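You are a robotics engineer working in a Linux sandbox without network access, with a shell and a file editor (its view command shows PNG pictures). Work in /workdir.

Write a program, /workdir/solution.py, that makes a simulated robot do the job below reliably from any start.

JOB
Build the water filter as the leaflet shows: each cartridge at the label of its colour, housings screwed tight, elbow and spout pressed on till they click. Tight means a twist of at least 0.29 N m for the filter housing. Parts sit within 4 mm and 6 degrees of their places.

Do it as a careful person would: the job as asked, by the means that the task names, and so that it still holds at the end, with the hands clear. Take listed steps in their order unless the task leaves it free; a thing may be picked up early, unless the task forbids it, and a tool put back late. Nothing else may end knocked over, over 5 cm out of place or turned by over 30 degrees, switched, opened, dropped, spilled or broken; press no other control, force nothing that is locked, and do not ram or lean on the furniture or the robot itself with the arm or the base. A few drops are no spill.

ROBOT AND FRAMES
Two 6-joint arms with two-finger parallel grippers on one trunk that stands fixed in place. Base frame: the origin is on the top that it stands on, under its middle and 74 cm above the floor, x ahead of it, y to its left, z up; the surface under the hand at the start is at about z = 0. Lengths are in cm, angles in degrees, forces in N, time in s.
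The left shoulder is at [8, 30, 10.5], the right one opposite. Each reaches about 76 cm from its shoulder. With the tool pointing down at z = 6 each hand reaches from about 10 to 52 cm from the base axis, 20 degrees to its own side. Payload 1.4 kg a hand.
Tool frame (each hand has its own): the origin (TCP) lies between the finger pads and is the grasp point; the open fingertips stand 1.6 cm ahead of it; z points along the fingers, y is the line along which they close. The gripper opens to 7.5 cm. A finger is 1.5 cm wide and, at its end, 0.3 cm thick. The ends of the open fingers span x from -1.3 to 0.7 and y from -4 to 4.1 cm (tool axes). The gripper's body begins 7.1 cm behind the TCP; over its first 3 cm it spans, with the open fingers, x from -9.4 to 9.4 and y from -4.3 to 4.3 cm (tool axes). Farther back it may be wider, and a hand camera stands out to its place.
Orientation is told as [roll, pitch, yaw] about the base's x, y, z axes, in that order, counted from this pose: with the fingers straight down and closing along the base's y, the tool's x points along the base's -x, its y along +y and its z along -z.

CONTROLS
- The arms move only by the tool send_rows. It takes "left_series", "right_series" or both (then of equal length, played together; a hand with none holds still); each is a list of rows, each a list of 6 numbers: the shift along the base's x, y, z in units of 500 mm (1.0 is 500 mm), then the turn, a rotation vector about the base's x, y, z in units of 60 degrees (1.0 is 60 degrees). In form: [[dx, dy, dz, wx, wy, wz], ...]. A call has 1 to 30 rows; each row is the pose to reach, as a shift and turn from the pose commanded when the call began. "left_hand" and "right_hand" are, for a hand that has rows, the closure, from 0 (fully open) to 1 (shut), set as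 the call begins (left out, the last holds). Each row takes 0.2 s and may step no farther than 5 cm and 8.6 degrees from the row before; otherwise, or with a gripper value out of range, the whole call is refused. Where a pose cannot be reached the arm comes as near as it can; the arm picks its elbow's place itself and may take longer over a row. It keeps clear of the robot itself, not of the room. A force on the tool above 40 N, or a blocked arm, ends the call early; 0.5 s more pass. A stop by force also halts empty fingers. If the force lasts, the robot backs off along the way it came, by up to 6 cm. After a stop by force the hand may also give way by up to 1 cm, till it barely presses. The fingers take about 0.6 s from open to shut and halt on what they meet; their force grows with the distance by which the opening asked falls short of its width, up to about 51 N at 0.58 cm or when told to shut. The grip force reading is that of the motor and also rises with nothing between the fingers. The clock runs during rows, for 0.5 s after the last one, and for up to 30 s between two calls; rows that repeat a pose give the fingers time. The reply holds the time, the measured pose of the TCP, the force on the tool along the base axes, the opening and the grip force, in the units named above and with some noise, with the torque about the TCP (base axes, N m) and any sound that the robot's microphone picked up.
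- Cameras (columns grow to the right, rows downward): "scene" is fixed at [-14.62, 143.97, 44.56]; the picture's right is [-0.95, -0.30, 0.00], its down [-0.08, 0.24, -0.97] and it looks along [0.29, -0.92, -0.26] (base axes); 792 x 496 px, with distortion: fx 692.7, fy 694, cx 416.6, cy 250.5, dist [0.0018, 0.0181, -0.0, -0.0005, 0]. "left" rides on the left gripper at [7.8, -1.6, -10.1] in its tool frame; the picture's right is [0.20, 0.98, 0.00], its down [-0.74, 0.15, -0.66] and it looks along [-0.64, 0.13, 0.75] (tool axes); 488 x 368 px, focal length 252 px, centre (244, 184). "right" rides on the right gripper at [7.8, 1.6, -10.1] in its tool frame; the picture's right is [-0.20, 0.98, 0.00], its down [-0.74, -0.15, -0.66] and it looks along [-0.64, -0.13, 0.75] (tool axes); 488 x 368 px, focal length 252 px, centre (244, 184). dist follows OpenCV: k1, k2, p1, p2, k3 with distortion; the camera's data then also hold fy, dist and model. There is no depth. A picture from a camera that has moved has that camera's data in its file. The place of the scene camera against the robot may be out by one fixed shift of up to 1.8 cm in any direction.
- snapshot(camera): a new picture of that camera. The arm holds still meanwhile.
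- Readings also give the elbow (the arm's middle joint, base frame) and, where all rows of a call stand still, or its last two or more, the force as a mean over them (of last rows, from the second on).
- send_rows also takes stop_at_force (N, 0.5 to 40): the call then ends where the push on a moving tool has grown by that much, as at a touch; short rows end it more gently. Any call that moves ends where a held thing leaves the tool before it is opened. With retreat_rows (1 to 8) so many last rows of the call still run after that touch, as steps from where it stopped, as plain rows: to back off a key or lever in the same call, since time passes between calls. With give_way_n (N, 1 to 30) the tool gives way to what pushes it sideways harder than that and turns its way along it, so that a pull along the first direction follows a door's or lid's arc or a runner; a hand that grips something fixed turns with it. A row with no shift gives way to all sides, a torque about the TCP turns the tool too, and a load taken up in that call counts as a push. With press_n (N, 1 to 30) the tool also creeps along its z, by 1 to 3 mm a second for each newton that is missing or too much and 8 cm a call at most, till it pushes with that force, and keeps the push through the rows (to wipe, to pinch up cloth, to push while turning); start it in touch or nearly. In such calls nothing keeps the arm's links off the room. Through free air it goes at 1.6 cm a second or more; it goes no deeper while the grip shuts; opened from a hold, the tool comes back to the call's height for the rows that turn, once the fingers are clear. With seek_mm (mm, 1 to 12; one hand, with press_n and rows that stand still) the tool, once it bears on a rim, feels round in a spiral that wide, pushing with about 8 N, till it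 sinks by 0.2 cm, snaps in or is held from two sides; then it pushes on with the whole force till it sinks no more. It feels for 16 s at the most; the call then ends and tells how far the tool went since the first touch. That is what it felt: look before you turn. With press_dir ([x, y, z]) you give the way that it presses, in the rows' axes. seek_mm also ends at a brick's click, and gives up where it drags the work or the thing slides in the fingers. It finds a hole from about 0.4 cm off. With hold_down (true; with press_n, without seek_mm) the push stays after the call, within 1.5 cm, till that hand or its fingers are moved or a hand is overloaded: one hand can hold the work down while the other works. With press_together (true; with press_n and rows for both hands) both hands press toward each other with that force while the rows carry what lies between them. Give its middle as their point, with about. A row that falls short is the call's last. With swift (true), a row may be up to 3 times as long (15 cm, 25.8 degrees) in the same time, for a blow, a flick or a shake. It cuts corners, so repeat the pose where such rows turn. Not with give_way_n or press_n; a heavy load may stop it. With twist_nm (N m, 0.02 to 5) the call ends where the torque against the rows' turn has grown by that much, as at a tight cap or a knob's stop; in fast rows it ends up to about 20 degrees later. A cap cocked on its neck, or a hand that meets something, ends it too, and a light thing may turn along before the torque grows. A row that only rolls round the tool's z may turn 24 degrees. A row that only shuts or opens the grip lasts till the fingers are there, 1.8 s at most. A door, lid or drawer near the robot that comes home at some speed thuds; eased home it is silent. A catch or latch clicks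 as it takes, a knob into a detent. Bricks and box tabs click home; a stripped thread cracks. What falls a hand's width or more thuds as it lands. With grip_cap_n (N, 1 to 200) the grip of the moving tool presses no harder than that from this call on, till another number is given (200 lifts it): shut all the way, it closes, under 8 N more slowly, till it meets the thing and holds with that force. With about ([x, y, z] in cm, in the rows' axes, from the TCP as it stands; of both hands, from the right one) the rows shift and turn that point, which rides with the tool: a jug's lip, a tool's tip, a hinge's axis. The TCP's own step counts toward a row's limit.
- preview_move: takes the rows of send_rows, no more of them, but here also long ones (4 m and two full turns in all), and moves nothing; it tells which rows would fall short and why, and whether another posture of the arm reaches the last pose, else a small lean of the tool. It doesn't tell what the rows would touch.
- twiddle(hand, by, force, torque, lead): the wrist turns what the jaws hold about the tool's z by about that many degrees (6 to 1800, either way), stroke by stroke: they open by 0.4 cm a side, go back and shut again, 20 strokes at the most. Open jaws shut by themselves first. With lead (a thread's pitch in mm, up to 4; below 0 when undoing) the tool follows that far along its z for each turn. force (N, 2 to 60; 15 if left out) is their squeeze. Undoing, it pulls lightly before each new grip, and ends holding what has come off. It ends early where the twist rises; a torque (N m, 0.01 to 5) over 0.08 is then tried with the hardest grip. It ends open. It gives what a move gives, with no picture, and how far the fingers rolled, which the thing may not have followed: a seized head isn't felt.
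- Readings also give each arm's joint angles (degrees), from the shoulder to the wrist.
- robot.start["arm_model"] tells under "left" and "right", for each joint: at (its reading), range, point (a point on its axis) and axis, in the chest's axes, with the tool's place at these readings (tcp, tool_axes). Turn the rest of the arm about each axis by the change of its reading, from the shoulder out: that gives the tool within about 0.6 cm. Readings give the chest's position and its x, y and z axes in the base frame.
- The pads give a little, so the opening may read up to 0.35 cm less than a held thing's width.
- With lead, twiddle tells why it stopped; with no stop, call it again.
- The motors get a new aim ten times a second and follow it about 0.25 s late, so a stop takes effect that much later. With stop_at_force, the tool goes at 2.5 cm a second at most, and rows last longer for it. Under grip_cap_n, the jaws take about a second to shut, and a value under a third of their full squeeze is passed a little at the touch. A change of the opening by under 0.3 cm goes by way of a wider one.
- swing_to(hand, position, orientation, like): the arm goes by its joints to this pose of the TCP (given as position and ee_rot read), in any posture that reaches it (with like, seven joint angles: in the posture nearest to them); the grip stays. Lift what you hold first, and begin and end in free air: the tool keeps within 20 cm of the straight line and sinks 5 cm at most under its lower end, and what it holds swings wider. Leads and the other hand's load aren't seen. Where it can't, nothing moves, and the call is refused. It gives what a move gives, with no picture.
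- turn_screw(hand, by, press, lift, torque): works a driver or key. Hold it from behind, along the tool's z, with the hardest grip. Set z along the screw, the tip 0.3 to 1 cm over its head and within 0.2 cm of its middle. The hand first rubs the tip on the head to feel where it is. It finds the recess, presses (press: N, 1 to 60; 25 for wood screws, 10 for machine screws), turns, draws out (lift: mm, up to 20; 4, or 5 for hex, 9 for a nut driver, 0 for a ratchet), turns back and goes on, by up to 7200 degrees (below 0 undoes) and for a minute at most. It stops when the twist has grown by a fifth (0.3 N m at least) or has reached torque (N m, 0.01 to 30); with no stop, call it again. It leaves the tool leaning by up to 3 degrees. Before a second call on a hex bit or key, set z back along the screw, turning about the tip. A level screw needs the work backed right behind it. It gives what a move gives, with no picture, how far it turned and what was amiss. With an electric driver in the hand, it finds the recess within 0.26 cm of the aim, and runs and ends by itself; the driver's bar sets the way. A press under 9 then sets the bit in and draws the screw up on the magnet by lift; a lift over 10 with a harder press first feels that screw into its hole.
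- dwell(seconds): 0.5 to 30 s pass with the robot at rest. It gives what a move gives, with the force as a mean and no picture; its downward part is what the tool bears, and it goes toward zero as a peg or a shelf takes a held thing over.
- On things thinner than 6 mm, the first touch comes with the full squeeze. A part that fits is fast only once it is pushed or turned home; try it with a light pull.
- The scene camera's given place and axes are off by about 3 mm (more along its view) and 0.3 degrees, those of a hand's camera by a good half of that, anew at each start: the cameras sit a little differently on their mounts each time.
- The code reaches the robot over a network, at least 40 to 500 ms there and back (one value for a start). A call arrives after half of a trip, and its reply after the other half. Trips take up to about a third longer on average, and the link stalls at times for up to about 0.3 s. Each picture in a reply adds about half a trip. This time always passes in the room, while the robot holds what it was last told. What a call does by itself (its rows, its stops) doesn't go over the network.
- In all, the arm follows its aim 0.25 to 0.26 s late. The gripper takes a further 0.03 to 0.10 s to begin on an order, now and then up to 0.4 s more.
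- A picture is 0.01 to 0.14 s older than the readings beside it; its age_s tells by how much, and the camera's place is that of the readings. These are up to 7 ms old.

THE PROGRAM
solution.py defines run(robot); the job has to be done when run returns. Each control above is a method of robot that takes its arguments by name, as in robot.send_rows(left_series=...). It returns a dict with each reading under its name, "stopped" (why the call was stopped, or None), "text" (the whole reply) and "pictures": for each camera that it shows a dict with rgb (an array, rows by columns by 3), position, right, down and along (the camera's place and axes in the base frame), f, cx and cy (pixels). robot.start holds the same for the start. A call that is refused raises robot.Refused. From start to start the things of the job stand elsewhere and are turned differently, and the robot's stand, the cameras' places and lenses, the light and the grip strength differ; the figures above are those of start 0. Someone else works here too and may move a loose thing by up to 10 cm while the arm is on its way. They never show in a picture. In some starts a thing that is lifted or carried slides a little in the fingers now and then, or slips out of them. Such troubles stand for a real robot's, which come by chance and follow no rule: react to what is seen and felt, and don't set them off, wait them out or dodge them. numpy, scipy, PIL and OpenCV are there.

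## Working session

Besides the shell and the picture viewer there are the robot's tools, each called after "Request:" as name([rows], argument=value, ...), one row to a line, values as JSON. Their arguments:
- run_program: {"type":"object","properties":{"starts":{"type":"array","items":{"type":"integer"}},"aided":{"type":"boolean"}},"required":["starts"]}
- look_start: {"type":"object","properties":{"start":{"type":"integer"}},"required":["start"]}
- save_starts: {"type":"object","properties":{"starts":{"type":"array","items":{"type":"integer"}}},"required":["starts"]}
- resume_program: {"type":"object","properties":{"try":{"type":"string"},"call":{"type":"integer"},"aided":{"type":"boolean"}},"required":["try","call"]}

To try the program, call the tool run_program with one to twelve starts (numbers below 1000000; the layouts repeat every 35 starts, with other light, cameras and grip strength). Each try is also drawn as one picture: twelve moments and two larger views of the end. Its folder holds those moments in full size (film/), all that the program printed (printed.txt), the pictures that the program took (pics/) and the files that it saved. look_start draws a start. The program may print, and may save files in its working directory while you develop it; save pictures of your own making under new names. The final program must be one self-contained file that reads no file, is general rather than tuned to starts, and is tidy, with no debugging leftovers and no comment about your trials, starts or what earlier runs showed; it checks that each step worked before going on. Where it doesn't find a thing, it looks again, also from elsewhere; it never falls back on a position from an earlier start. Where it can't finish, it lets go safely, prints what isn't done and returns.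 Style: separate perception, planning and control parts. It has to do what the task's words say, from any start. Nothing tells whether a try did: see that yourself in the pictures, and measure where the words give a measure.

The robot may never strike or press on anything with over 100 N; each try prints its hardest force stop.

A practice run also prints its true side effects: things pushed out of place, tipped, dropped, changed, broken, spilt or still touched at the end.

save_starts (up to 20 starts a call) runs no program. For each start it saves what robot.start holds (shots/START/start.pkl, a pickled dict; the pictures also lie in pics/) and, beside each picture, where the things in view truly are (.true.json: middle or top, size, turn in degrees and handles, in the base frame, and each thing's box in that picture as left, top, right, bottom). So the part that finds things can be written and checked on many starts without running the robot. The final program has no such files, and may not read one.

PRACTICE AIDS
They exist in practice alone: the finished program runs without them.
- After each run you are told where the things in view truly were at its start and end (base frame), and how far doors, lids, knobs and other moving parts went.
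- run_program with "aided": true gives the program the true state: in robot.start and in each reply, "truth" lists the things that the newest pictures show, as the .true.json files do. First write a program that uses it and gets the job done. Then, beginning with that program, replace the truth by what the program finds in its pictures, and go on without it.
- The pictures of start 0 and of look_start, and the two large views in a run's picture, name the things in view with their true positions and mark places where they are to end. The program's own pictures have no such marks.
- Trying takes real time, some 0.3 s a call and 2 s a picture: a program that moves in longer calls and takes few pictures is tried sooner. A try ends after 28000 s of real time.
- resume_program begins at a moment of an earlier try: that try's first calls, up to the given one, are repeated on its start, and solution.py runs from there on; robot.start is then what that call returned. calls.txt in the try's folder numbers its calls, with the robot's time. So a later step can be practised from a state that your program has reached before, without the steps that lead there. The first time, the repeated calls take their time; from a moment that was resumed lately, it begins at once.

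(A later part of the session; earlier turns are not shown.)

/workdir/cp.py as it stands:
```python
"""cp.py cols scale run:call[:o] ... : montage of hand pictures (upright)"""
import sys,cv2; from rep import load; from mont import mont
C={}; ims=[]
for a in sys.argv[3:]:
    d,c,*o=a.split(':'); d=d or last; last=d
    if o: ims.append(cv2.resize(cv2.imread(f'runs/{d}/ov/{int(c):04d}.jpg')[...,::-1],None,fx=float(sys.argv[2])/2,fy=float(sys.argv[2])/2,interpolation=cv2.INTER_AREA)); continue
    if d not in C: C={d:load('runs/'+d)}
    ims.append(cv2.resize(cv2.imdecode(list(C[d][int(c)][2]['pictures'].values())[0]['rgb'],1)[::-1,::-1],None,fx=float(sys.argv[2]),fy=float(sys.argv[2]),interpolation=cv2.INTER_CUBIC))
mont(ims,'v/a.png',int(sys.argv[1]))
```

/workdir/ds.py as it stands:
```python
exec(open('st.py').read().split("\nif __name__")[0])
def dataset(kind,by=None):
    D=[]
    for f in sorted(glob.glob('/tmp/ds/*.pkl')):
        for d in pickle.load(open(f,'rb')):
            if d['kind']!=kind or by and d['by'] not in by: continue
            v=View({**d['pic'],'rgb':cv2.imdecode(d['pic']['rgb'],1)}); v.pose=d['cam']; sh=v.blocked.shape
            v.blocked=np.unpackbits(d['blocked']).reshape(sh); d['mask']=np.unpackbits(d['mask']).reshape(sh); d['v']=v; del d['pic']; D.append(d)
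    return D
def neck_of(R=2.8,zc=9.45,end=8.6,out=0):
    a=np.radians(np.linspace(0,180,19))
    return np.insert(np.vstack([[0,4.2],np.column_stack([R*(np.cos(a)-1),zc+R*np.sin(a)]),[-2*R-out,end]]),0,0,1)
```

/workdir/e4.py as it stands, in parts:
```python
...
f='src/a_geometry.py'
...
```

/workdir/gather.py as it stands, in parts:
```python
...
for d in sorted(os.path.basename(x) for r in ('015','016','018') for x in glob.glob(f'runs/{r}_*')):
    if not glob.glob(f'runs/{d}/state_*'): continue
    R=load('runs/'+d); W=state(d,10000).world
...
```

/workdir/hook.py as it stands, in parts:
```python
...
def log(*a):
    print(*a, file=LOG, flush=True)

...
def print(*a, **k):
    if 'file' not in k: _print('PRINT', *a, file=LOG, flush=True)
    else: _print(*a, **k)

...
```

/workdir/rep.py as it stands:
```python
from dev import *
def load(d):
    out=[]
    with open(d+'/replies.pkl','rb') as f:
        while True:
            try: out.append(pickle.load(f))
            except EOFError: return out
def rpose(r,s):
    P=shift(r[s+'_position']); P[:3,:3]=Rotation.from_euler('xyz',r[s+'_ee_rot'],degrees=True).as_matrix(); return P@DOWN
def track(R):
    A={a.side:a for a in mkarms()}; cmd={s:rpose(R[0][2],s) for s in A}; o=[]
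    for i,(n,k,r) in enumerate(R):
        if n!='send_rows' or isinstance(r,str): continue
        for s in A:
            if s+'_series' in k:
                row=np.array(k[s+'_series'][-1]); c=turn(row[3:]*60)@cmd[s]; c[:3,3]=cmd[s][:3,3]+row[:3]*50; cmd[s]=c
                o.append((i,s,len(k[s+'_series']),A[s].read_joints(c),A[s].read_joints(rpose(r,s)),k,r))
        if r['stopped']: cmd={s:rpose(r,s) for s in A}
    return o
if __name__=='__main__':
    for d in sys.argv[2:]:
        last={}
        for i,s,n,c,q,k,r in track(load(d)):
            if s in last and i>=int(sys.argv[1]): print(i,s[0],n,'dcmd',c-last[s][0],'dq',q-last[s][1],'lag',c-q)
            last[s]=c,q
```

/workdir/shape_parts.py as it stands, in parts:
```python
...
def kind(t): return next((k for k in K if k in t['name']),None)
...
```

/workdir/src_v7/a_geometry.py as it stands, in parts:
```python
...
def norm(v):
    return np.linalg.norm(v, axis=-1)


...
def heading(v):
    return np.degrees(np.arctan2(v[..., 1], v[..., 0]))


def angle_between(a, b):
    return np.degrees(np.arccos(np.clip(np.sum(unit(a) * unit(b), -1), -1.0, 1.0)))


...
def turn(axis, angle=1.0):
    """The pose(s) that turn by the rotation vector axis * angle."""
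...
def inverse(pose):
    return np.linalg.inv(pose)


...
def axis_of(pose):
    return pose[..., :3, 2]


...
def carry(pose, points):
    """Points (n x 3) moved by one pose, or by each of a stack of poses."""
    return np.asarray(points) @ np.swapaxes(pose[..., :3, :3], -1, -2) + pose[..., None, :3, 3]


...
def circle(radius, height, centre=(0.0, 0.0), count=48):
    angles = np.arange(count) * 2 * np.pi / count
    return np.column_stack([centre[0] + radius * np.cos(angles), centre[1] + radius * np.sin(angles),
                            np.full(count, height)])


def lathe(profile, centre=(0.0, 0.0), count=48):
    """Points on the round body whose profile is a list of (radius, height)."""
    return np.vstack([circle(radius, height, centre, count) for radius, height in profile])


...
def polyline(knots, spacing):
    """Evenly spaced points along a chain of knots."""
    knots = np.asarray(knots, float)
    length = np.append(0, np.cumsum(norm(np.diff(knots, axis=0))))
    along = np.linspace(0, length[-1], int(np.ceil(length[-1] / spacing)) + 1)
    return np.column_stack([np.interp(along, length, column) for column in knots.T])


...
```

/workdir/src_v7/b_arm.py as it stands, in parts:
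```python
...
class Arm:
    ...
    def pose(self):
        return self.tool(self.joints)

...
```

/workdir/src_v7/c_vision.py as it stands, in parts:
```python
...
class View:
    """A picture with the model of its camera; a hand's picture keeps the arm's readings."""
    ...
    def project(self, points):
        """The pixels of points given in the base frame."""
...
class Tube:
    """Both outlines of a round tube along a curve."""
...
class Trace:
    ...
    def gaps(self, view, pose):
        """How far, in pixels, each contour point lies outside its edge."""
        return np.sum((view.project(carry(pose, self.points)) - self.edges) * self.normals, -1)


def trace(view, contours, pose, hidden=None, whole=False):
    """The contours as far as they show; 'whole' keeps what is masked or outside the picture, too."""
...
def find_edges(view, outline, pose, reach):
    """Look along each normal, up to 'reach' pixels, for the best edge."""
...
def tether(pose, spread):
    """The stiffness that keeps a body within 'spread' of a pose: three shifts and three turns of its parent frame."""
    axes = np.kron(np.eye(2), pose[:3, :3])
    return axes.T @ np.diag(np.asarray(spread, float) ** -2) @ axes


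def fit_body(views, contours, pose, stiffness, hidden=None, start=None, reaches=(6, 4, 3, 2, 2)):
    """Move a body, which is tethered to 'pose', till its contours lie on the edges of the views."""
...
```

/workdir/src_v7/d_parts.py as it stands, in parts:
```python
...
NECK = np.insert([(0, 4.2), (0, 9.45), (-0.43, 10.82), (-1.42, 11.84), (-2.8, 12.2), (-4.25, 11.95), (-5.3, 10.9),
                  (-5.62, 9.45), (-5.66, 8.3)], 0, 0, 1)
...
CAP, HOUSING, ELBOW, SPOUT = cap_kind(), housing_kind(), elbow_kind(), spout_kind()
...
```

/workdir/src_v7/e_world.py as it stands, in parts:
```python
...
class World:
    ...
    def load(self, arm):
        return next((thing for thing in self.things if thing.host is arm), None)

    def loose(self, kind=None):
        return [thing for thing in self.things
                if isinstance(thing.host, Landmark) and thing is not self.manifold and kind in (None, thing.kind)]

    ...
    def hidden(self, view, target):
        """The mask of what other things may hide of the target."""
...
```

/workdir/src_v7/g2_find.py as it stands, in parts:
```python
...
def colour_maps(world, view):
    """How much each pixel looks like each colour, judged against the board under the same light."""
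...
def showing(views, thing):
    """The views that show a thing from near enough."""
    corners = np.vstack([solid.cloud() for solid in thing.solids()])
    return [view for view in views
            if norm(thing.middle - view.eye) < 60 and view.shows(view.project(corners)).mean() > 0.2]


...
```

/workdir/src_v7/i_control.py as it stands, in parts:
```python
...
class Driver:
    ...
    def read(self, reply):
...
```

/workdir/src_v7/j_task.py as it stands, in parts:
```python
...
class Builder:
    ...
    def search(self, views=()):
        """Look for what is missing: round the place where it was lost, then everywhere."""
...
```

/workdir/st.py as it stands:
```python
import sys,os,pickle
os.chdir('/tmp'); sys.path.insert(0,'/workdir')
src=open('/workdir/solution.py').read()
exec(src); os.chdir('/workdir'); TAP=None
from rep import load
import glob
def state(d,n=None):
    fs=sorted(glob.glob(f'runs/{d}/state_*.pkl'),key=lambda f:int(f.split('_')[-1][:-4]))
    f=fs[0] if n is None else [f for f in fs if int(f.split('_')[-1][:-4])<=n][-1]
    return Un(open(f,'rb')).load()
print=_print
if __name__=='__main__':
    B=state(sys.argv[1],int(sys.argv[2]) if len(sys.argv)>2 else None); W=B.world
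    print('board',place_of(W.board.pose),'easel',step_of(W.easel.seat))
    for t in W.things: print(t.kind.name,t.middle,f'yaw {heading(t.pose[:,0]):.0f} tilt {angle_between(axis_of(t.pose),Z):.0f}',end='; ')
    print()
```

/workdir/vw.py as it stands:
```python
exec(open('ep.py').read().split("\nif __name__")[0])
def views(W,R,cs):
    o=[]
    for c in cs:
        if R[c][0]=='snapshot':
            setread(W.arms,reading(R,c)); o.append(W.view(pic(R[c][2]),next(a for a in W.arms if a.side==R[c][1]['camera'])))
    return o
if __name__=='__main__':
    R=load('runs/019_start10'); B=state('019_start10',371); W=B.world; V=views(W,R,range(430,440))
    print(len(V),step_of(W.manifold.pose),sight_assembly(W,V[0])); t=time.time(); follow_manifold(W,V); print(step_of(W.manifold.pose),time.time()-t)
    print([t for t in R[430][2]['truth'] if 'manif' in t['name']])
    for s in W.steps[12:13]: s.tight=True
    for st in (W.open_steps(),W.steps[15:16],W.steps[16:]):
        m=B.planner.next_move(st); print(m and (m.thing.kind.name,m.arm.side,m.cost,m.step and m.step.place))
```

```bash
cd /workdir; for n in 776 861 946; do python st.py 024_start112 $n | tr ';' '\n' | grep spout; done; cat tl.py | head -30; python cp.py 3 1.2 024_start112:671 :673 :675 :677 :679 :681
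```

```text
exec(open('vw.py').read().split("\nif __name__")[0])
rng=np.random.default_rng(1)
k={'elbow':ELBOW,'spout':SPOUT,'cap':CAP}[sys.argv[1]]; ok=0;n=0
for d in sorted(glob.glob('runs/020_start*')):
    L=open(d+'/log.txt').read(); c=int(re.findall(rf'ADVANCE {k.name} \d call (\d+)',L)[-1 if k is CAP else 0])
    B=state(d[5:],c); W=B.world; t=W.loose(k)[0]; st=W.open_steps()
    a,b=t.middle,place_of(W.manifold.pose@st[0].seat)
    while True:
        p=(a+(b-a)*rng.uniform()+rng.normal(0,4,3))*[1,1,0]; s=rng.choice([-1,1])
        up,h={ELBOW:([.1,s*.99,-.08],1.15),SPOUT:([s*.98,-.1,-.14],1.9),CAP:([0.001,0,-1],1.75)}[k]
        P=shift(p+Z*(h+W.floor(p)))@turn(Z,rng.uniform(0,360))@swing(unit(np.array(up)),Z)
        pts=np.vstack([s.moved(P).cloud() for s in k.solids])
        if min(s.distance(pts).min() for s in [s for o in W.things if o is not t for s in o.solids()]+W.fixtures())>0 and np.ptp(W.floor(pts))==0: break
    t.rest_on(W.landmark(k,P),P); t0=time.time(); src=B.planner.at_source(t)
    m=B.planner.next_move(st); n+=1; ok+=bool(m)
    print(d[9:],p.round(),np.isfinite(src.costs).sum(),m and (m.thing.kind.name,m.arm.side,round(m.cost,1),place_of(m.target),round(angle_between(-axis_of(m.source@m.grasp.pose),Z)),round(angle_between(-axis_of(m.target@m.grasp.pose),Z))),f'{time.time()-t0:.0f}s')
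print(ok,n)Traceback (most recent call last):
  File "/workdir/cp.py", line 8, in <module>
    ims.append(cv2.resize(cv2.imdecode(list(C[d][int(c)][2]['pictures'].values())[0]['rgb'],1)[::-1,::-1],None,fx=float(sys.argv[2]),fy=float(sys.argv[2]),interpolation=cv2.INTER_CUBIC))
                                       ~~~~~~~~~~~~~~~~~~~~~~~~~~~~~~~~~~~~~~~~~~^^^
IndexError: list index out of range
```

View /workdir/v/a.png

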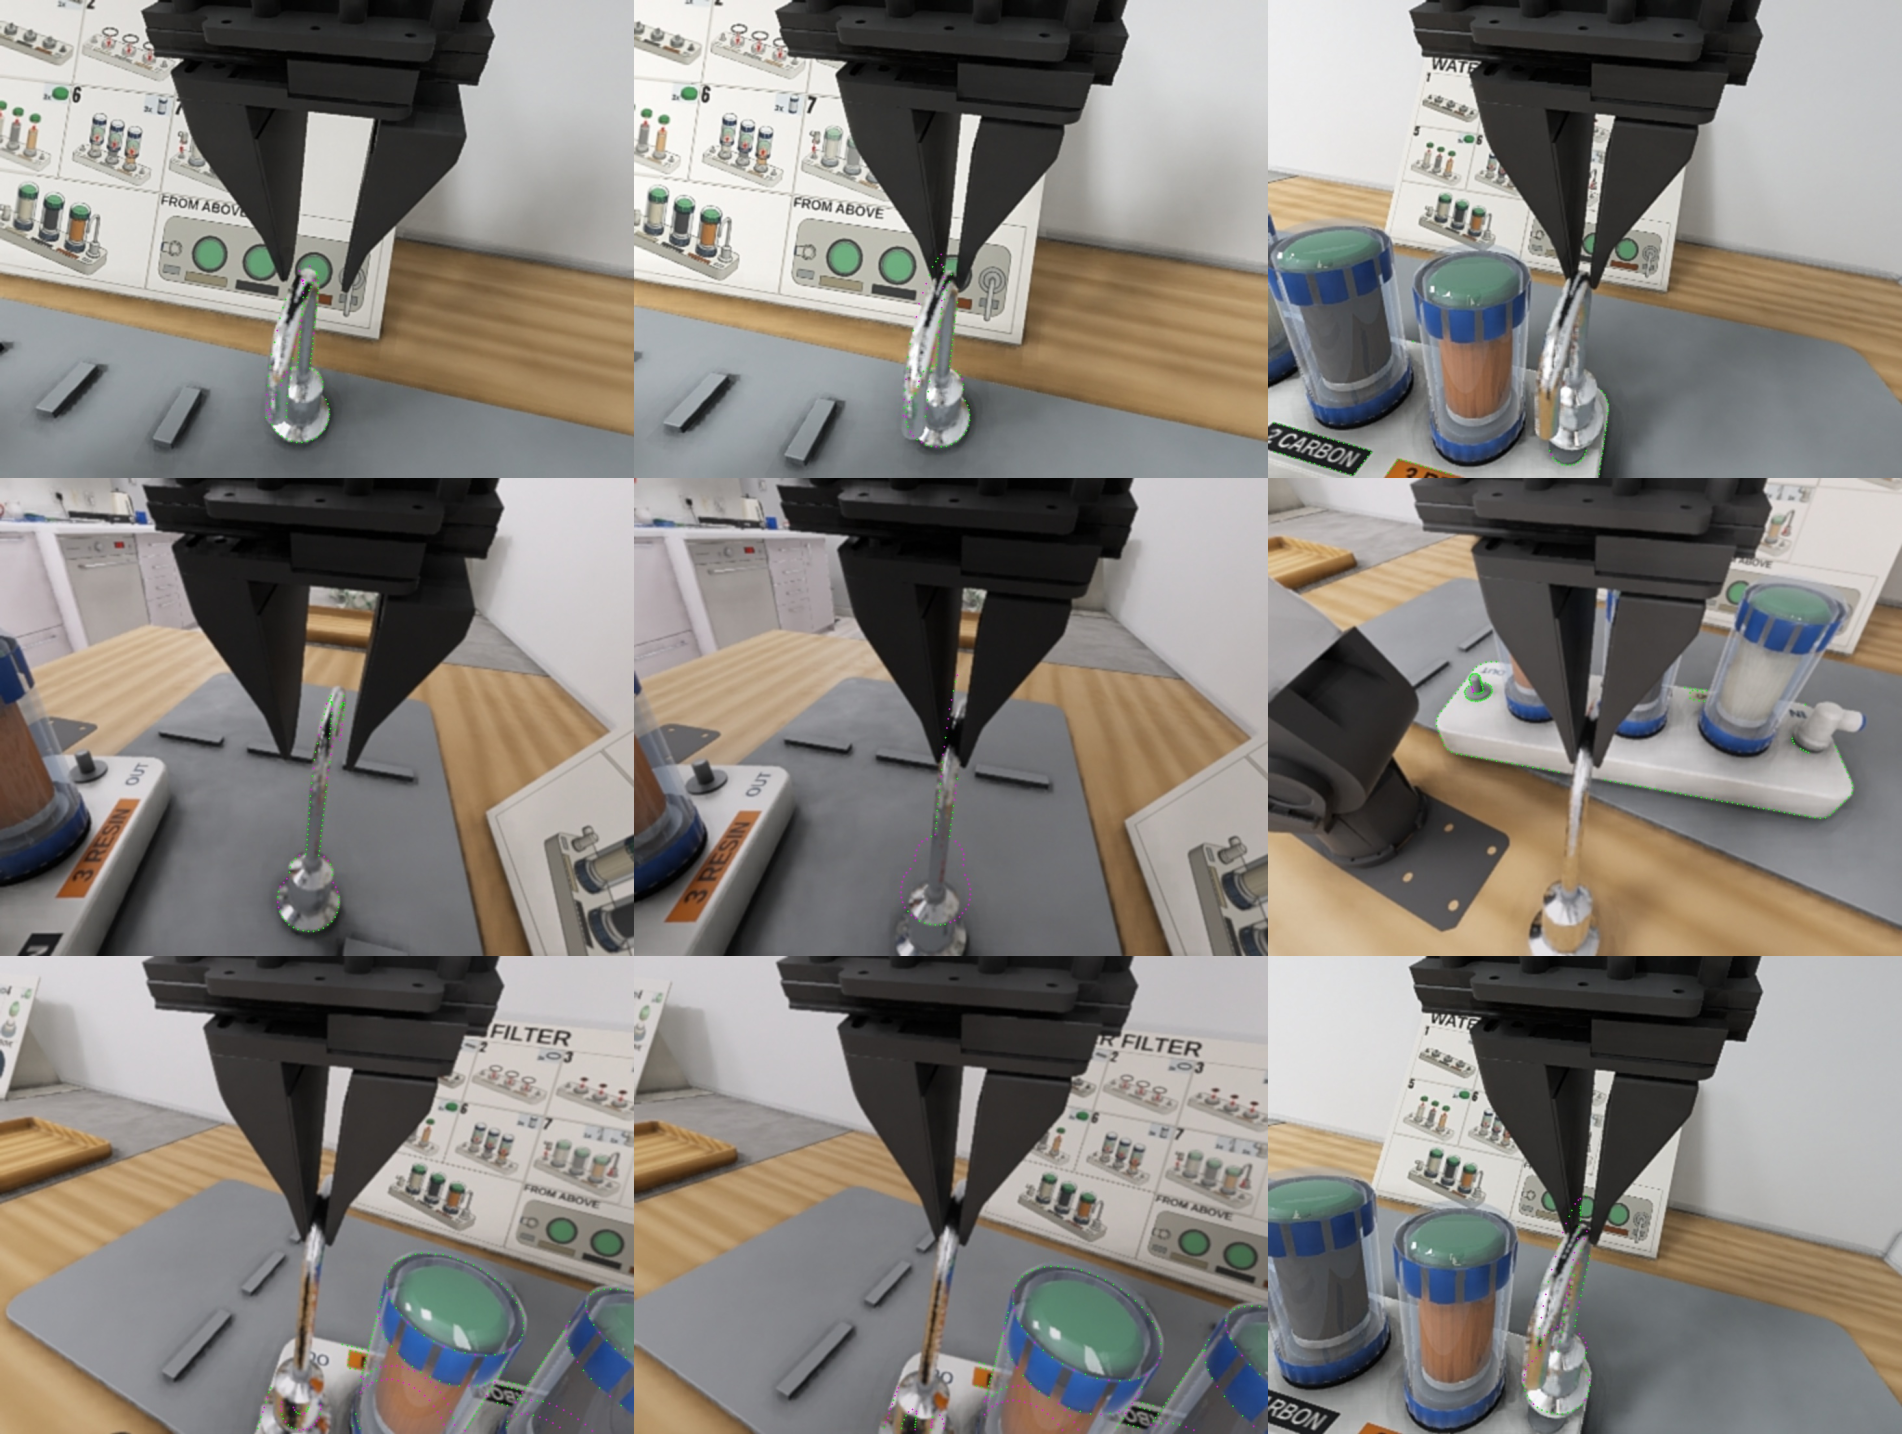

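```bash
cd /workdir; cat > sy6.py <<'E'
exec(open('ds.py').read())
import collections
D=[d for d in dataset('spout',['sight']) if angle_between(axis_of(d['fit']),Z)<10 and d['sup']>.45]
STEM=(lathe([(1.91,0),(1.25,.9)]),lathe([(1.25, 0.9), (1.25, 2.75), (0.62, 3.62)]),lathe([(.4,3),(.4,9.4)]))
ARCH=[Tube(polyline(NECK[2:],.3),.37,behind=STEM)]
by=collections.defaultdict(list); t0=time.time()
for d in D:
    v=d['v']; R=[]
    for a in range(0,360,6):
        p=d['fit']@turn(Z,a); f=fit_body([v],ARCH,p,tether(p,[.05,.05,.1,.3,.3,3]),[d['mask']],reaches=(5,2))
        R.append((f.count-.5*f.extent,(heading((inverse(d['fit'])@f.pose)[:,0])),f.support,f.extent))
    R=np.array(R); near=np.abs(R[:,1])<14; a=R[near][R[near,0].argmax()]; b=R[~near][R[~near,0].argmax()]
    by[d['run']].append(f"{d['n']}:{a[0]:.0f}/{b[0]:.0f}"+(f"@{b[1]:.0f},{b[2]:.2f}!" if b[0]>max(a[0],0) else ''))
for r,o in by.items(): print(r[:4]+r[9:],*o,end=' | ')
print(time.time()-t0,len(D))
E
python sy6.py
```

```text
019_1 659:17/4 661:12/4 677:17/1 680:13/-2 682:7/2 | 019_11 928:10/8 930:6/10@89,0.76! 943:1/5@43,0.72! 945:5/-3 947:4/4@-161,0.72! | 019_13 596:17/3 598:11/2 | 019_15 621:11/5 623:7/2 | 019_16 650:8/2 652:8/1 | 019_2 664:11/1 666:10/-1 678:2/0 681:20/7 683:12/4 | 019_20 749:8/2 751:4/2 766:15/1 769:14/-2 771:8/1 | 019_21 672:8/-6 674:5/-1 | 019_24 662:4/-3 664:11/1 | 019_5 629:7/-2 631:7/3 643:6/3 646:23/9 648:12/-0 | 019_7 682:7/-2 684:4/-3 | 020_37 657:10/-0 659:7/1 672:2/1 675:19/0 677:6/1 | 020_45 626:11/-11 628:7/-2 | 020_46 636:16/5 638:13/4 650:13/-1 653:10/-4 655:8/1 | 020_53 639:0/0@168,1.00! 641:8/4 654:15/-2 657:5/-1 659:6/-6 | 020_55 633:8/-0 635:7/-1 651:10/-1 654:22/-0 656:13/4 | 020_58 612:15/3 614:13/4 627:15/3 630:5/-9 632:11/0 | 020_61 609:7/10@130,0.67! 611:11/0 | 020_62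 667:1/8@-176,0.64! 669:8/-3 | 020_64 642:13/12 644:11/5 658:16/3 661:6/-1 663:7/-3 | 020_66 653:8/3 655:7/1 | 020_67 633:12/-4 635:14/-4 647:5/-2 674:6/-4 676:10/1 | 020_69 613:3/-1 615:3/-2 | 021_100 854:5/5@153,0.58! 856:7/-3 | 021_103 785:7/2 787:8/-1 | 021_70 722:7/-1 724:6/4 760:5/2 762:6/-5 764:9/-2 | 021_73 701:19/7 703:13/2 723:4/-3 725:8/-1 | 021_76 883:11/-1 885:4/3 | 021_78 810:10/11@-176,0.86! 812:8/6 824:13/0 827:8/-12 829:6/0 | 021_79 721:9/-0 723:13/2 743:10/-0 745:8/-5 759:12/-4 761:14/-1 763:3/-1 | 021_82 963:4/5@121,0.61! 965:10/1 998:2/2 1000:15/1 1002:6/1 | 021_84 1179:9/15@172,0.75! 1181:7/3 | 021_89 830:16/5 832:11/4 | 022_12 124:8/4 126:8/4 176:6/-3 178:4/-10 180:3/-1 | 022_19 155:17/3 157:7/3 169:10/2 172:10/3 174:9/3 228:6/-2 232:6/-3 234:5/0 | 022_2 139:3/-0 141:0/-1 153:2/-2 155:-0/-2 157:1/-1 | 022_20 163:13/5 165:7/5 177:10/6 180:16/0 182:13/2 240:0/-3 242:14/13 244:13/3 | 022_3 83:10/-1 85:11/1 98:18/3 101:9/3 103:10/0 141:-12/-1 145:-1/7@29,0.62! 147:-6/2@-149,0.61! 151:6/5 153:-2/1@32,0.51! 158:-3/8@31,0.77! 160:-2/7@30,0.91! | 022_33 107:5/3 109:6/-2 | 022_6 124:7/-1 126:6/-2 146:9/3 148:1/-1 165:9/-0 167:5/0 | 022_9 90:15/0 92:14/3 104:9/-0 106:10/-5 108:9/-6 144:5/4 146:7/2 148:7/1 | 024_105 623:6/-1 625:4/2 | 024_106 646:12/8 648:13/2 664:14/2 667:14/-4 669:9/2 | 024_107 678:12/6 680:11/1 695:7/2 698:19/2 700:9/1 | 024_108 597:16/-1 599:13/1 614:16/-0 617:5/-8 619:7/-2 | 024_109 624:9/5 626:9/5 869:3/3@-104,0.60! 871:5/11@-18,0.81! 873:5/-0 | 024_110 632:5/-2 634:6/2 646:8/-5 649:18/3 651:10/0 738:9/-1 740:15/-0 744:12/-1 746:16/0 838:-2/-4 840:21/-3 842:2/0 | 024_111 643:10/-3 645:10/0 | 024_112 656:1/8@-73,0.63! 658:-0/4@-80,0.59! | 024_113 631:20/1 633:8/9@-173,0.73! 646:13/-2 649:8/-11 651:7/0 | 024_114 628:15/-1 630:10/-0 642:10/-1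 645:12/-3 647:10/4 | 024_115 708:11/-14 710:5/-2 | 024_116 618:11/4 620:9/1 633:9/-1 636:10/-6 638:7/-4 | 32.8984899520874 227
```

```bash
cd /workdir; cat vw.py; cat rep.py
```

```text
exec(open('ep.py').read().split("\nif __name__")[0])
def views(W,R,cs):
    o=[]
    for c in cs:
        if R[c][0]=='snapshot':
            setread(W.arms,reading(R,c)); o.append(W.view(pic(R[c][2]),next(a for a in W.arms if a.side==R[c][1]['camera'])))
    return o
if __name__=='__main__':
    R=load('runs/019_start10'); B=state('019_start10',371); W=B.world; V=views(W,R,range(430,440))
    print(len(V),step_of(W.manifold.pose),sight_assembly(W,V[0])); t=time.time(); follow_manifold(W,V); print(step_of(W.manifold.pose),time.time()-t)
    print([t for t in R[430][2]['truth'] if 'manif' in t['name']])
    for s in W.steps[12:13]: s.tight=True
    for st in (W.open_steps(),W.steps[15:16],W.steps[16:]):
        m=B.planner.next_move(st); print(m and (m.thing.kind.name,m.arm.side,m.cost,m.step and m.step.place))
from dev import *
def load(d):
    out=[]
    with open(d+'/replies.pkl','rb') as f:
        while True:
            try: out.append(pickle.load(f))
            except EOFError: return out
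def rpose(r,s):
    P=shift(r[s+'_position']); P[:3,:3]=Rotation.from_euler('xyz',r[s+'_ee_rot'],degrees=True).as_matrix(); return P@DOWN
def track(R):
    A={a.side:a for a in mkarms()}; cmd={s:rpose(R[0][2],s) for s in A}; o=[]
    for i,(n,k,r) in enumerate(R):
        if n!='send_rows' or isinstance(r,str): continue
        for s in A:
            if s+'_series' in k:
                row=np.array(k[s+'_series'][-1]); c=turn(row[3:]*60)@cmd[s]; c[:3,3]=cmd[s][:3,3]+row[:3]*50; cmd[s]=c
                o.append((i,s,len(k[s+'_series']),A[s].read_joints(c),A[s].read_joints(rpose(r,s)),k,r))
        if r['stopped']: cmd={s:rpose(r,s) for s in A}
    return o
if __name__=='__main__':
    for d in sys.argv[2:]:
        last={}
        for i,s,n,c,q,k,r in track(load(d)):
            if s in last and i>=int(sys.argv[1]): print(i,s[0],n,'dcmd',c-last[s][0],'dq',q-last[s][1],'lag',c-q)
            last[s]=c,q
```

```bash
cd /workdir; cat > sv2.py <<'E'
exec(open('vw.py').read().split("\nif __name__")[0])
def head(d,n):
    f=open(d+'/replies.pkl','rb'); return [pickle.load(f) for _ in range(n+1)]
O=[]
for d in sorted(glob.glob('runs/019_*')+glob.glob('runs/02[0124]_*')):
    c=min(int(f.split('_')[-1][:-4]) for f in glob.glob(d+'/state_*')); B=state(d[5:]); W=B.world; R=head(d,c)
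    if not W.loose(SPOUT): continue
    t=W.loose(SPOUT)[0]; cs=[i for i in range(c+1) if R[i][0]=='snapshot' and R[i][1]['camera']!='scene'][4:]
    V=showing(views(W,R,cs),t)
    O.append(dict(run=d[5:],pose=t.pose,views=[dict(rgb=v.rgb.astype(np.float16),pose=v.pose,focal=v.focal,centre=v.centre,mask=v.blocked|W.hidden(v,t),shiny=(colour_maps(W,v)['shiny']*255).astype(np.uint8)) for v in V]))
    print(d[5:].replace('start',''),int(d.split('start')[1])%35,len(V),round(heading(t.pose[:,0])),end='; ')
pickle.dump(O,open('/tmp/sv.pkl','wb'))
E
time python sv2.py
```

```text
019_1 1 5 85; 019_10 10 6 -164; 019_11 11 5 85; 019_13 13 4 164; 019_15 15 5 -89; 019_16 16 5 -90; 019_2 2 5 -18; 019_20 20 4 -91; 019_21 21 5 -90; 019_24 24 3 -90; 019_5 5 5 -90; 019_7 7 4 -126; 020_37 2 4 -19; 020_45 10 7 -166; 020_46 11 5 85; 020_53 18 6 110; 020_55 20 4 -90; 020_58 23 6 45; 020_61 26 5 -90; 020_62 27 4 -91; 020_64 29 6 85; 020_66 31 5 -103; 020_67 32 6 -90; 020_69 34 4 -88; 021_100 30 3 -92; 021_103 33 7 -91; 021_70 0 5 -91; 021_73 3 7 122; 021_74 4 5 -90; 021_76 6 5 -94; 021_78 8 5 73; 021_79 9 4 -180; 021_82 12 6 -83; 021_84 14 5 -89; 021_87 17 6 -86; 021_89 19 5 144; 022_12 12 7 -83; 022_19 19 8 144; 022_2 2 10 -18; 022_20 20 10 -91; 022_3 3 7 121; 022_33 33 6 -91; 022_6 6 6 -93; 022_9 9 6 178; 024_105 0 4 -90; 024_106 1 8 83; 024_107 2 3 -18; 024_108 3 6 122; 024_109 4 5 -89; 024_110 5 7 -91; 024_111 6 6 -94; 024_112 7 6 -58; 024_113 8 6 71; 024_114 9 5 178; 024_115 10 8 -166; 024_116 11 4 84; 
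real	0m20.928s
user	0m17.068s
sys	0m1.506s
```

```bash
cd /workdir; cat > sv3.py <<'E'
exec(open('ds.py').read())
O=pickle.load(open('/tmp/sv.pkl','rb'))
def mk(w):
    v=View.__new__(View); v.rgb=w['rgb'].astype(np.float32); v.pose=w['pose']; v.focal=w['focal']; v.centre=w['centre']; v.lens=None; v.size=np.array(v.rgb.shape[1::-1]); v.blocked=w['mask']; v.arm=None; return v
STEM=(lathe([(1.91,0),(1.25,.9)]),lathe([(1.25, 0.9), (1.25, 2.75), (0.62, 3.62)]),lathe([(.4,3),(.4,9.4)]))
ARCH=[Tube(polyline(NECK[2:],.3),.37,behind=STEM)]
BASE=[Tube(polyline(NECK[:2],.4),.36)]+SPOUT.contours[1:]
A=np.arange(-180,180,3)
if sys.argv[0]=='sv3.py':
  for o in O:
    S=np.zeros((len(A),2)); T=[]
    for w in o['views']:
        v=mk(w); p=fit_body([v],BASE,o['pose'],tether(o['pose'],[.3,.3,.2,.3,.3,.01])).pose
        for i,a in enumerate(A):
            q=p@turn(Z,a); t=trace(v,ARCH,q)
            if len(t.points):
                find_edges(v,t,q,2); S[i]+=np.sum(t.strengths*np.exp(-.5*t.gaps(v,q)**2)),len(t.points)
        if o['run']=='024_start112':
            c=v.project(carry(p,[Z*7]))[0]; im=cv2.resize(v.rgb,None,fx=3,fy=3,interpolation=cv2.INTER_CUBIC)
            for q,col in ((p,(255,0,0)),(p@turn(Z,-68),(0,255,0))):
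                for x,y in v.project(carry(q,trace(v,SPOUT.contours,q).points)): cv2.circle(im,(int(x*3+1.5),int(y*3+1.5)),1,col,-1)
            T.append(cv2.getRectSubPix(np.clip(im,0,255).astype(np.uint8),(480,480),tuple(np.clip(c*3,0,[1400,1100])))[::-1,::-1,::-1])
    if T: cv2.imwrite('v/a.png',np.vstack([np.hstack(T[:3]),np.hstack(T[3:6])]))
    s=S[:,0]-.45*S[:,1]; k=s.argmax(); far=np.abs((A-A[k]+180)%360-180)>14
    print(o['run'].replace('start',''),A[k],f'{s[k]:.0f}/{s[far].max():.0f}',end='; ')
E
time python sv3.py
```

```text
019_1 0 38/-4; 019_10 0 59/-25; 019_11 0 40/-11; 019_13 9 23/11; 019_15 0 33/9; 019_16 0 57/7; 019_2 0 41/12; 019_20 0 63/25; 019_21 0 56/0; 019_24 0 41/-2; 019_5 0 51/10; 019_7 0 29/-6; 020_37 0 18/6; 020_45 3 41/-10; 020_46 0 39/1; 020_53 3 39/-5; 020_55 0 46/-6; 020_58 0 52/22; 020_61 0 67/-7; 020_62 0 68/6; 020_64 0 74/23; 020_66 0 40/-1; 020_67 0 73/7; 020_69 0 21/-4; 021_100 0 29/-1; 021_103 0 89/1; 021_70 0 53/4; 021_73 0 70/6; 021_74 0 64/-9; 021_76 0 63/3; 021_78 0 34/1; 021_79 6 27/12; 021_82 0 55/-3; 021_84 0 52/4; 021_87 0 51/5; 021_89 0 34/10; 022_12 0 67/-13; 022_19 0 32/2; 022_2 0 69/14; 022_20 3 69/5; 022_3 0 42/-11; 022_33 0 40/-19; 022_6 0 68/-2; 022_9 3 40/18; 024_105 0 60/18; 024_106 3 84/12; 024_107 0 29/15; 024_108 0 57/-4; 024_109 0 48/-15; 024_110 0 29/-5; 024_111 0 51/1; 024_112 -72 39/-8; 024_113 0 45/-7; 024_114 0 47/19; 024_115 0 60/-30; 024_116 0 26/-5; 
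real	0m21.485s
user	0m21.327s
sys	0m0.262s
```

View /workdir/v/a.png

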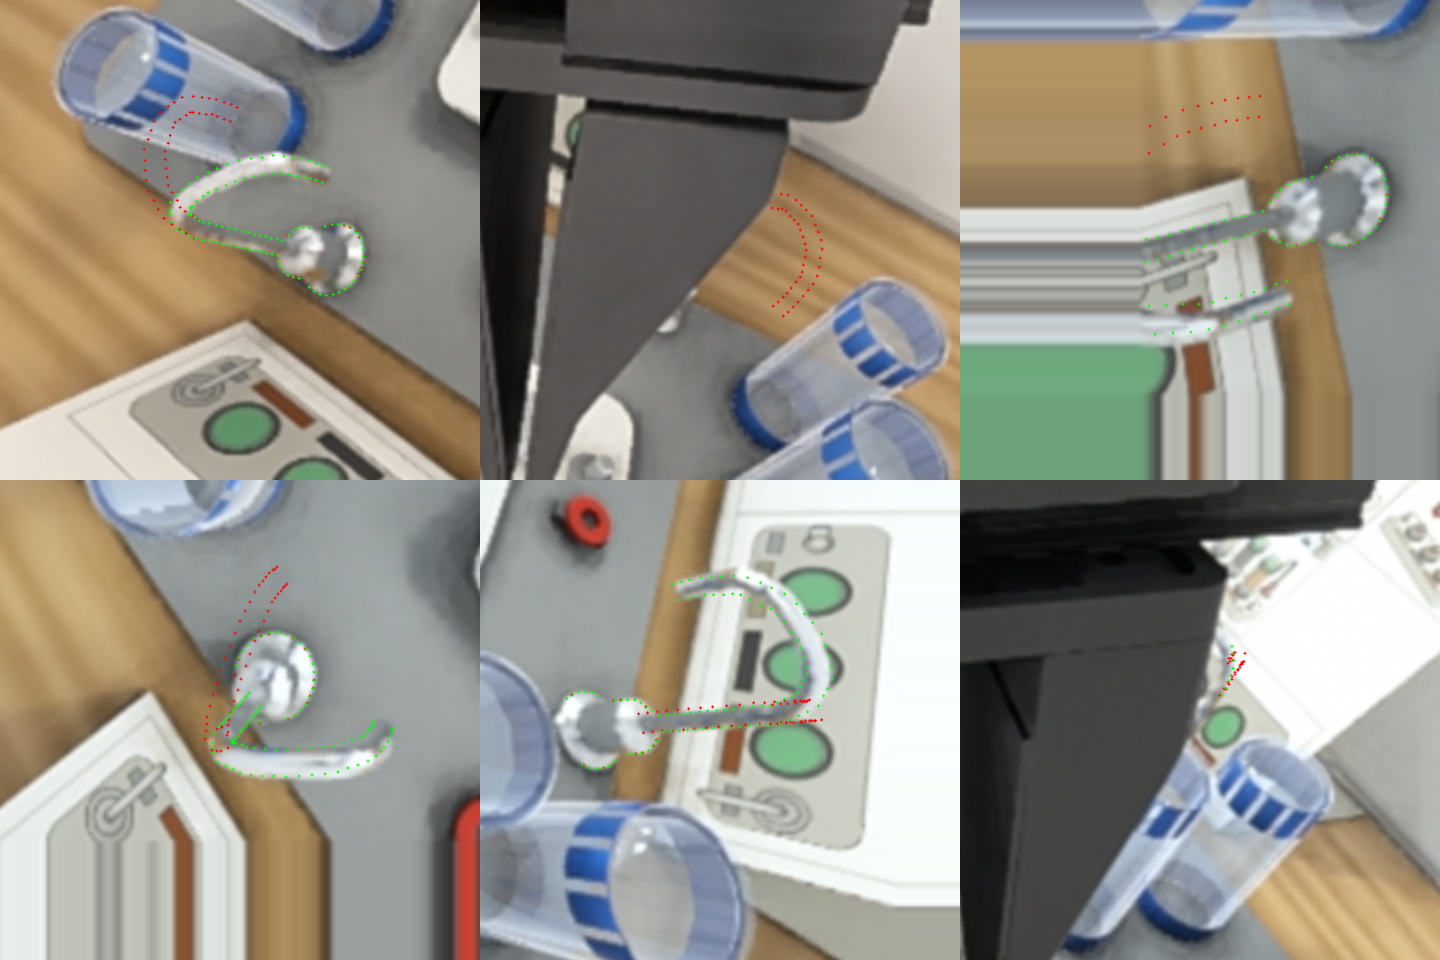

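```bash
cd /workdir; cat > hs2.py <<'E'
import re,sys,glob,numpy as np,collections
S=collections.defaultdict(list); big=[]
for d in sorted(glob.glob('runs/019_*')+glob.glob('runs/02[014]_*')):
    held=None
    for l in open(d+'/log.txt'):
        m=re.match(r'#(\d+)',l)
        if m: c=int(m[1])
        if l.startswith('MOVE'): kind=re.split(' left| right',l)[0][5:]; held=False; k=0
        elif l.startswith('==='): held=None
        elif held is False and "hand': 1.0" in l: held=True
        elif held and "hand':" in l and "hand': 1.0" not in l: held=None
        elif held and l.startswith('   fit '+kind) and prev.split()[1]=='snap':
            mv=np.array(re.search(r'moved \[([^]]*)\]',l)[1].split(),float); s=float(re.search(r'sup (\S+)',l)[1]); n=float(re.search(r' n (\S+)',l)[1]); k+=1; kd=kind.split()[-1]
            ok=s>.5*{'housing':.75,'spout':.9}.get(kd,1) and n>10
            if k==1: S[kd].append((ok,f"{d[5:].replace('start','')}:{c}({s},{n:.0f})"))
            if ok and np.linalg.norm(mv)>.7 and kd not in('seal','washer'): big.append(f"{d[5:].replace('start','')}:{c}({k}) {kd} {mv} {s}")
        prev=l
for k,v in S.items(): print(k,len(v),[b for a,b in v if not a])
print(*big,sep='\n')
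E
python hs2.py; grep -n "def hidden" -A22 src/e_world.py | head -50
```

```text
seal 154 []
washer 150 []
cartridge 169 ['019_7:264(0.46,76)', '020_55:243(0.5,83)', '020_67:235(0.45,65)', '024_112:233(0.49,80)']
cap 158 []
housing 161 ['024_109:494(0.33,23)']
elbow 75 ['019_2:646(0.49,18)']
spout 80 ['024_110:657(0.41,28)', '024_110:795(0.4,35)']
019_10:457(2) housing [ 0.2   0.58 -0.37] 0.58
019_2:241(1) cartridge [ 0.    0.01 -1.94] 0.83
019_20:713(5) elbow [ 0.11 -0.72 -0.39] 0.79
020_61:584(1) elbow [-0.71  0.39  0.19] 0.76
020_64:240(1) cartridge [-0.18 -0.01 -1.59] 0.8
021_84:836(6) housing [-0.46  0.53 -0.02] 0.77
024_106:358(2) housing [-0.31 -0.69 -0.69] 0.41
024_106:360(3) housing [ 0.57  1.27 -1.1 ] 0.74
024_109:633(1) spout [ 0.22  0.08 -1.5 ] 0.74
024_109:662(8) spout [-0.64  0.36 -0.03] 0.67
024_110:729(10) spout [-0.65 -0.63  0.11] 0.49
151:    def hidden_by_load(self, view):
152-        load = self.load(view.arm)
153-        tool = view.arm.tool(view.joints)
154-        return view.cover([solid.moved(tool @ load.seat).cloud() for solid in load.kind.solids] if load else [], 3)
155-
156:    def hidden(self, view, target):
157-        """The mask of what other things may hide of the target."""
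158-        def covers(thing):
159-            if target in (self.manifold, self.board) or thing.host is view.arm:
160-                return True
161-            if thing is self.manifold and (target.host is view.arm or self.over_manifold(target.middle)):
162-                return False
163-            offset = thing.middle - target.middle
164-            if norm(offset[:2]) < 1.5:
165-                outer = thing.kind is HOUSING or target.kind is not HOUSING and offset[2] > 0
166-                return outer and target.host is not view.arm
167-            nearer = norm((thing.middle - view.eye)[:2]) < norm((target.middle - view.eye)[:2])
168-            return nearer and 2 * offset[2] + thing.kind.height + target.kind.height > 0
169-
170-        mask = view.cover([solid.cloud() for thing in self.things if thing is not target and covers(thing)
171-                           for solid in thing.solids()], 3)
172-        if target.kind is SEAL:
173-            tops = [carry(self.manifold.pose, circle(2.38, BOSS_TOP, (x, 0))) for x in BOSSES]
174-            pieces = [solid.cloud() for solid in target.solids()]
175-            above = [piece for piece in pieces if carry(inverse(self.manifold.pose), piece)[:, 2].max() > BOSS_TOP]
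176-            if len(above) < len(pieces):
177-                mask |= view.cover(tops) > view.cover(above, 5)
178-        return mask
```

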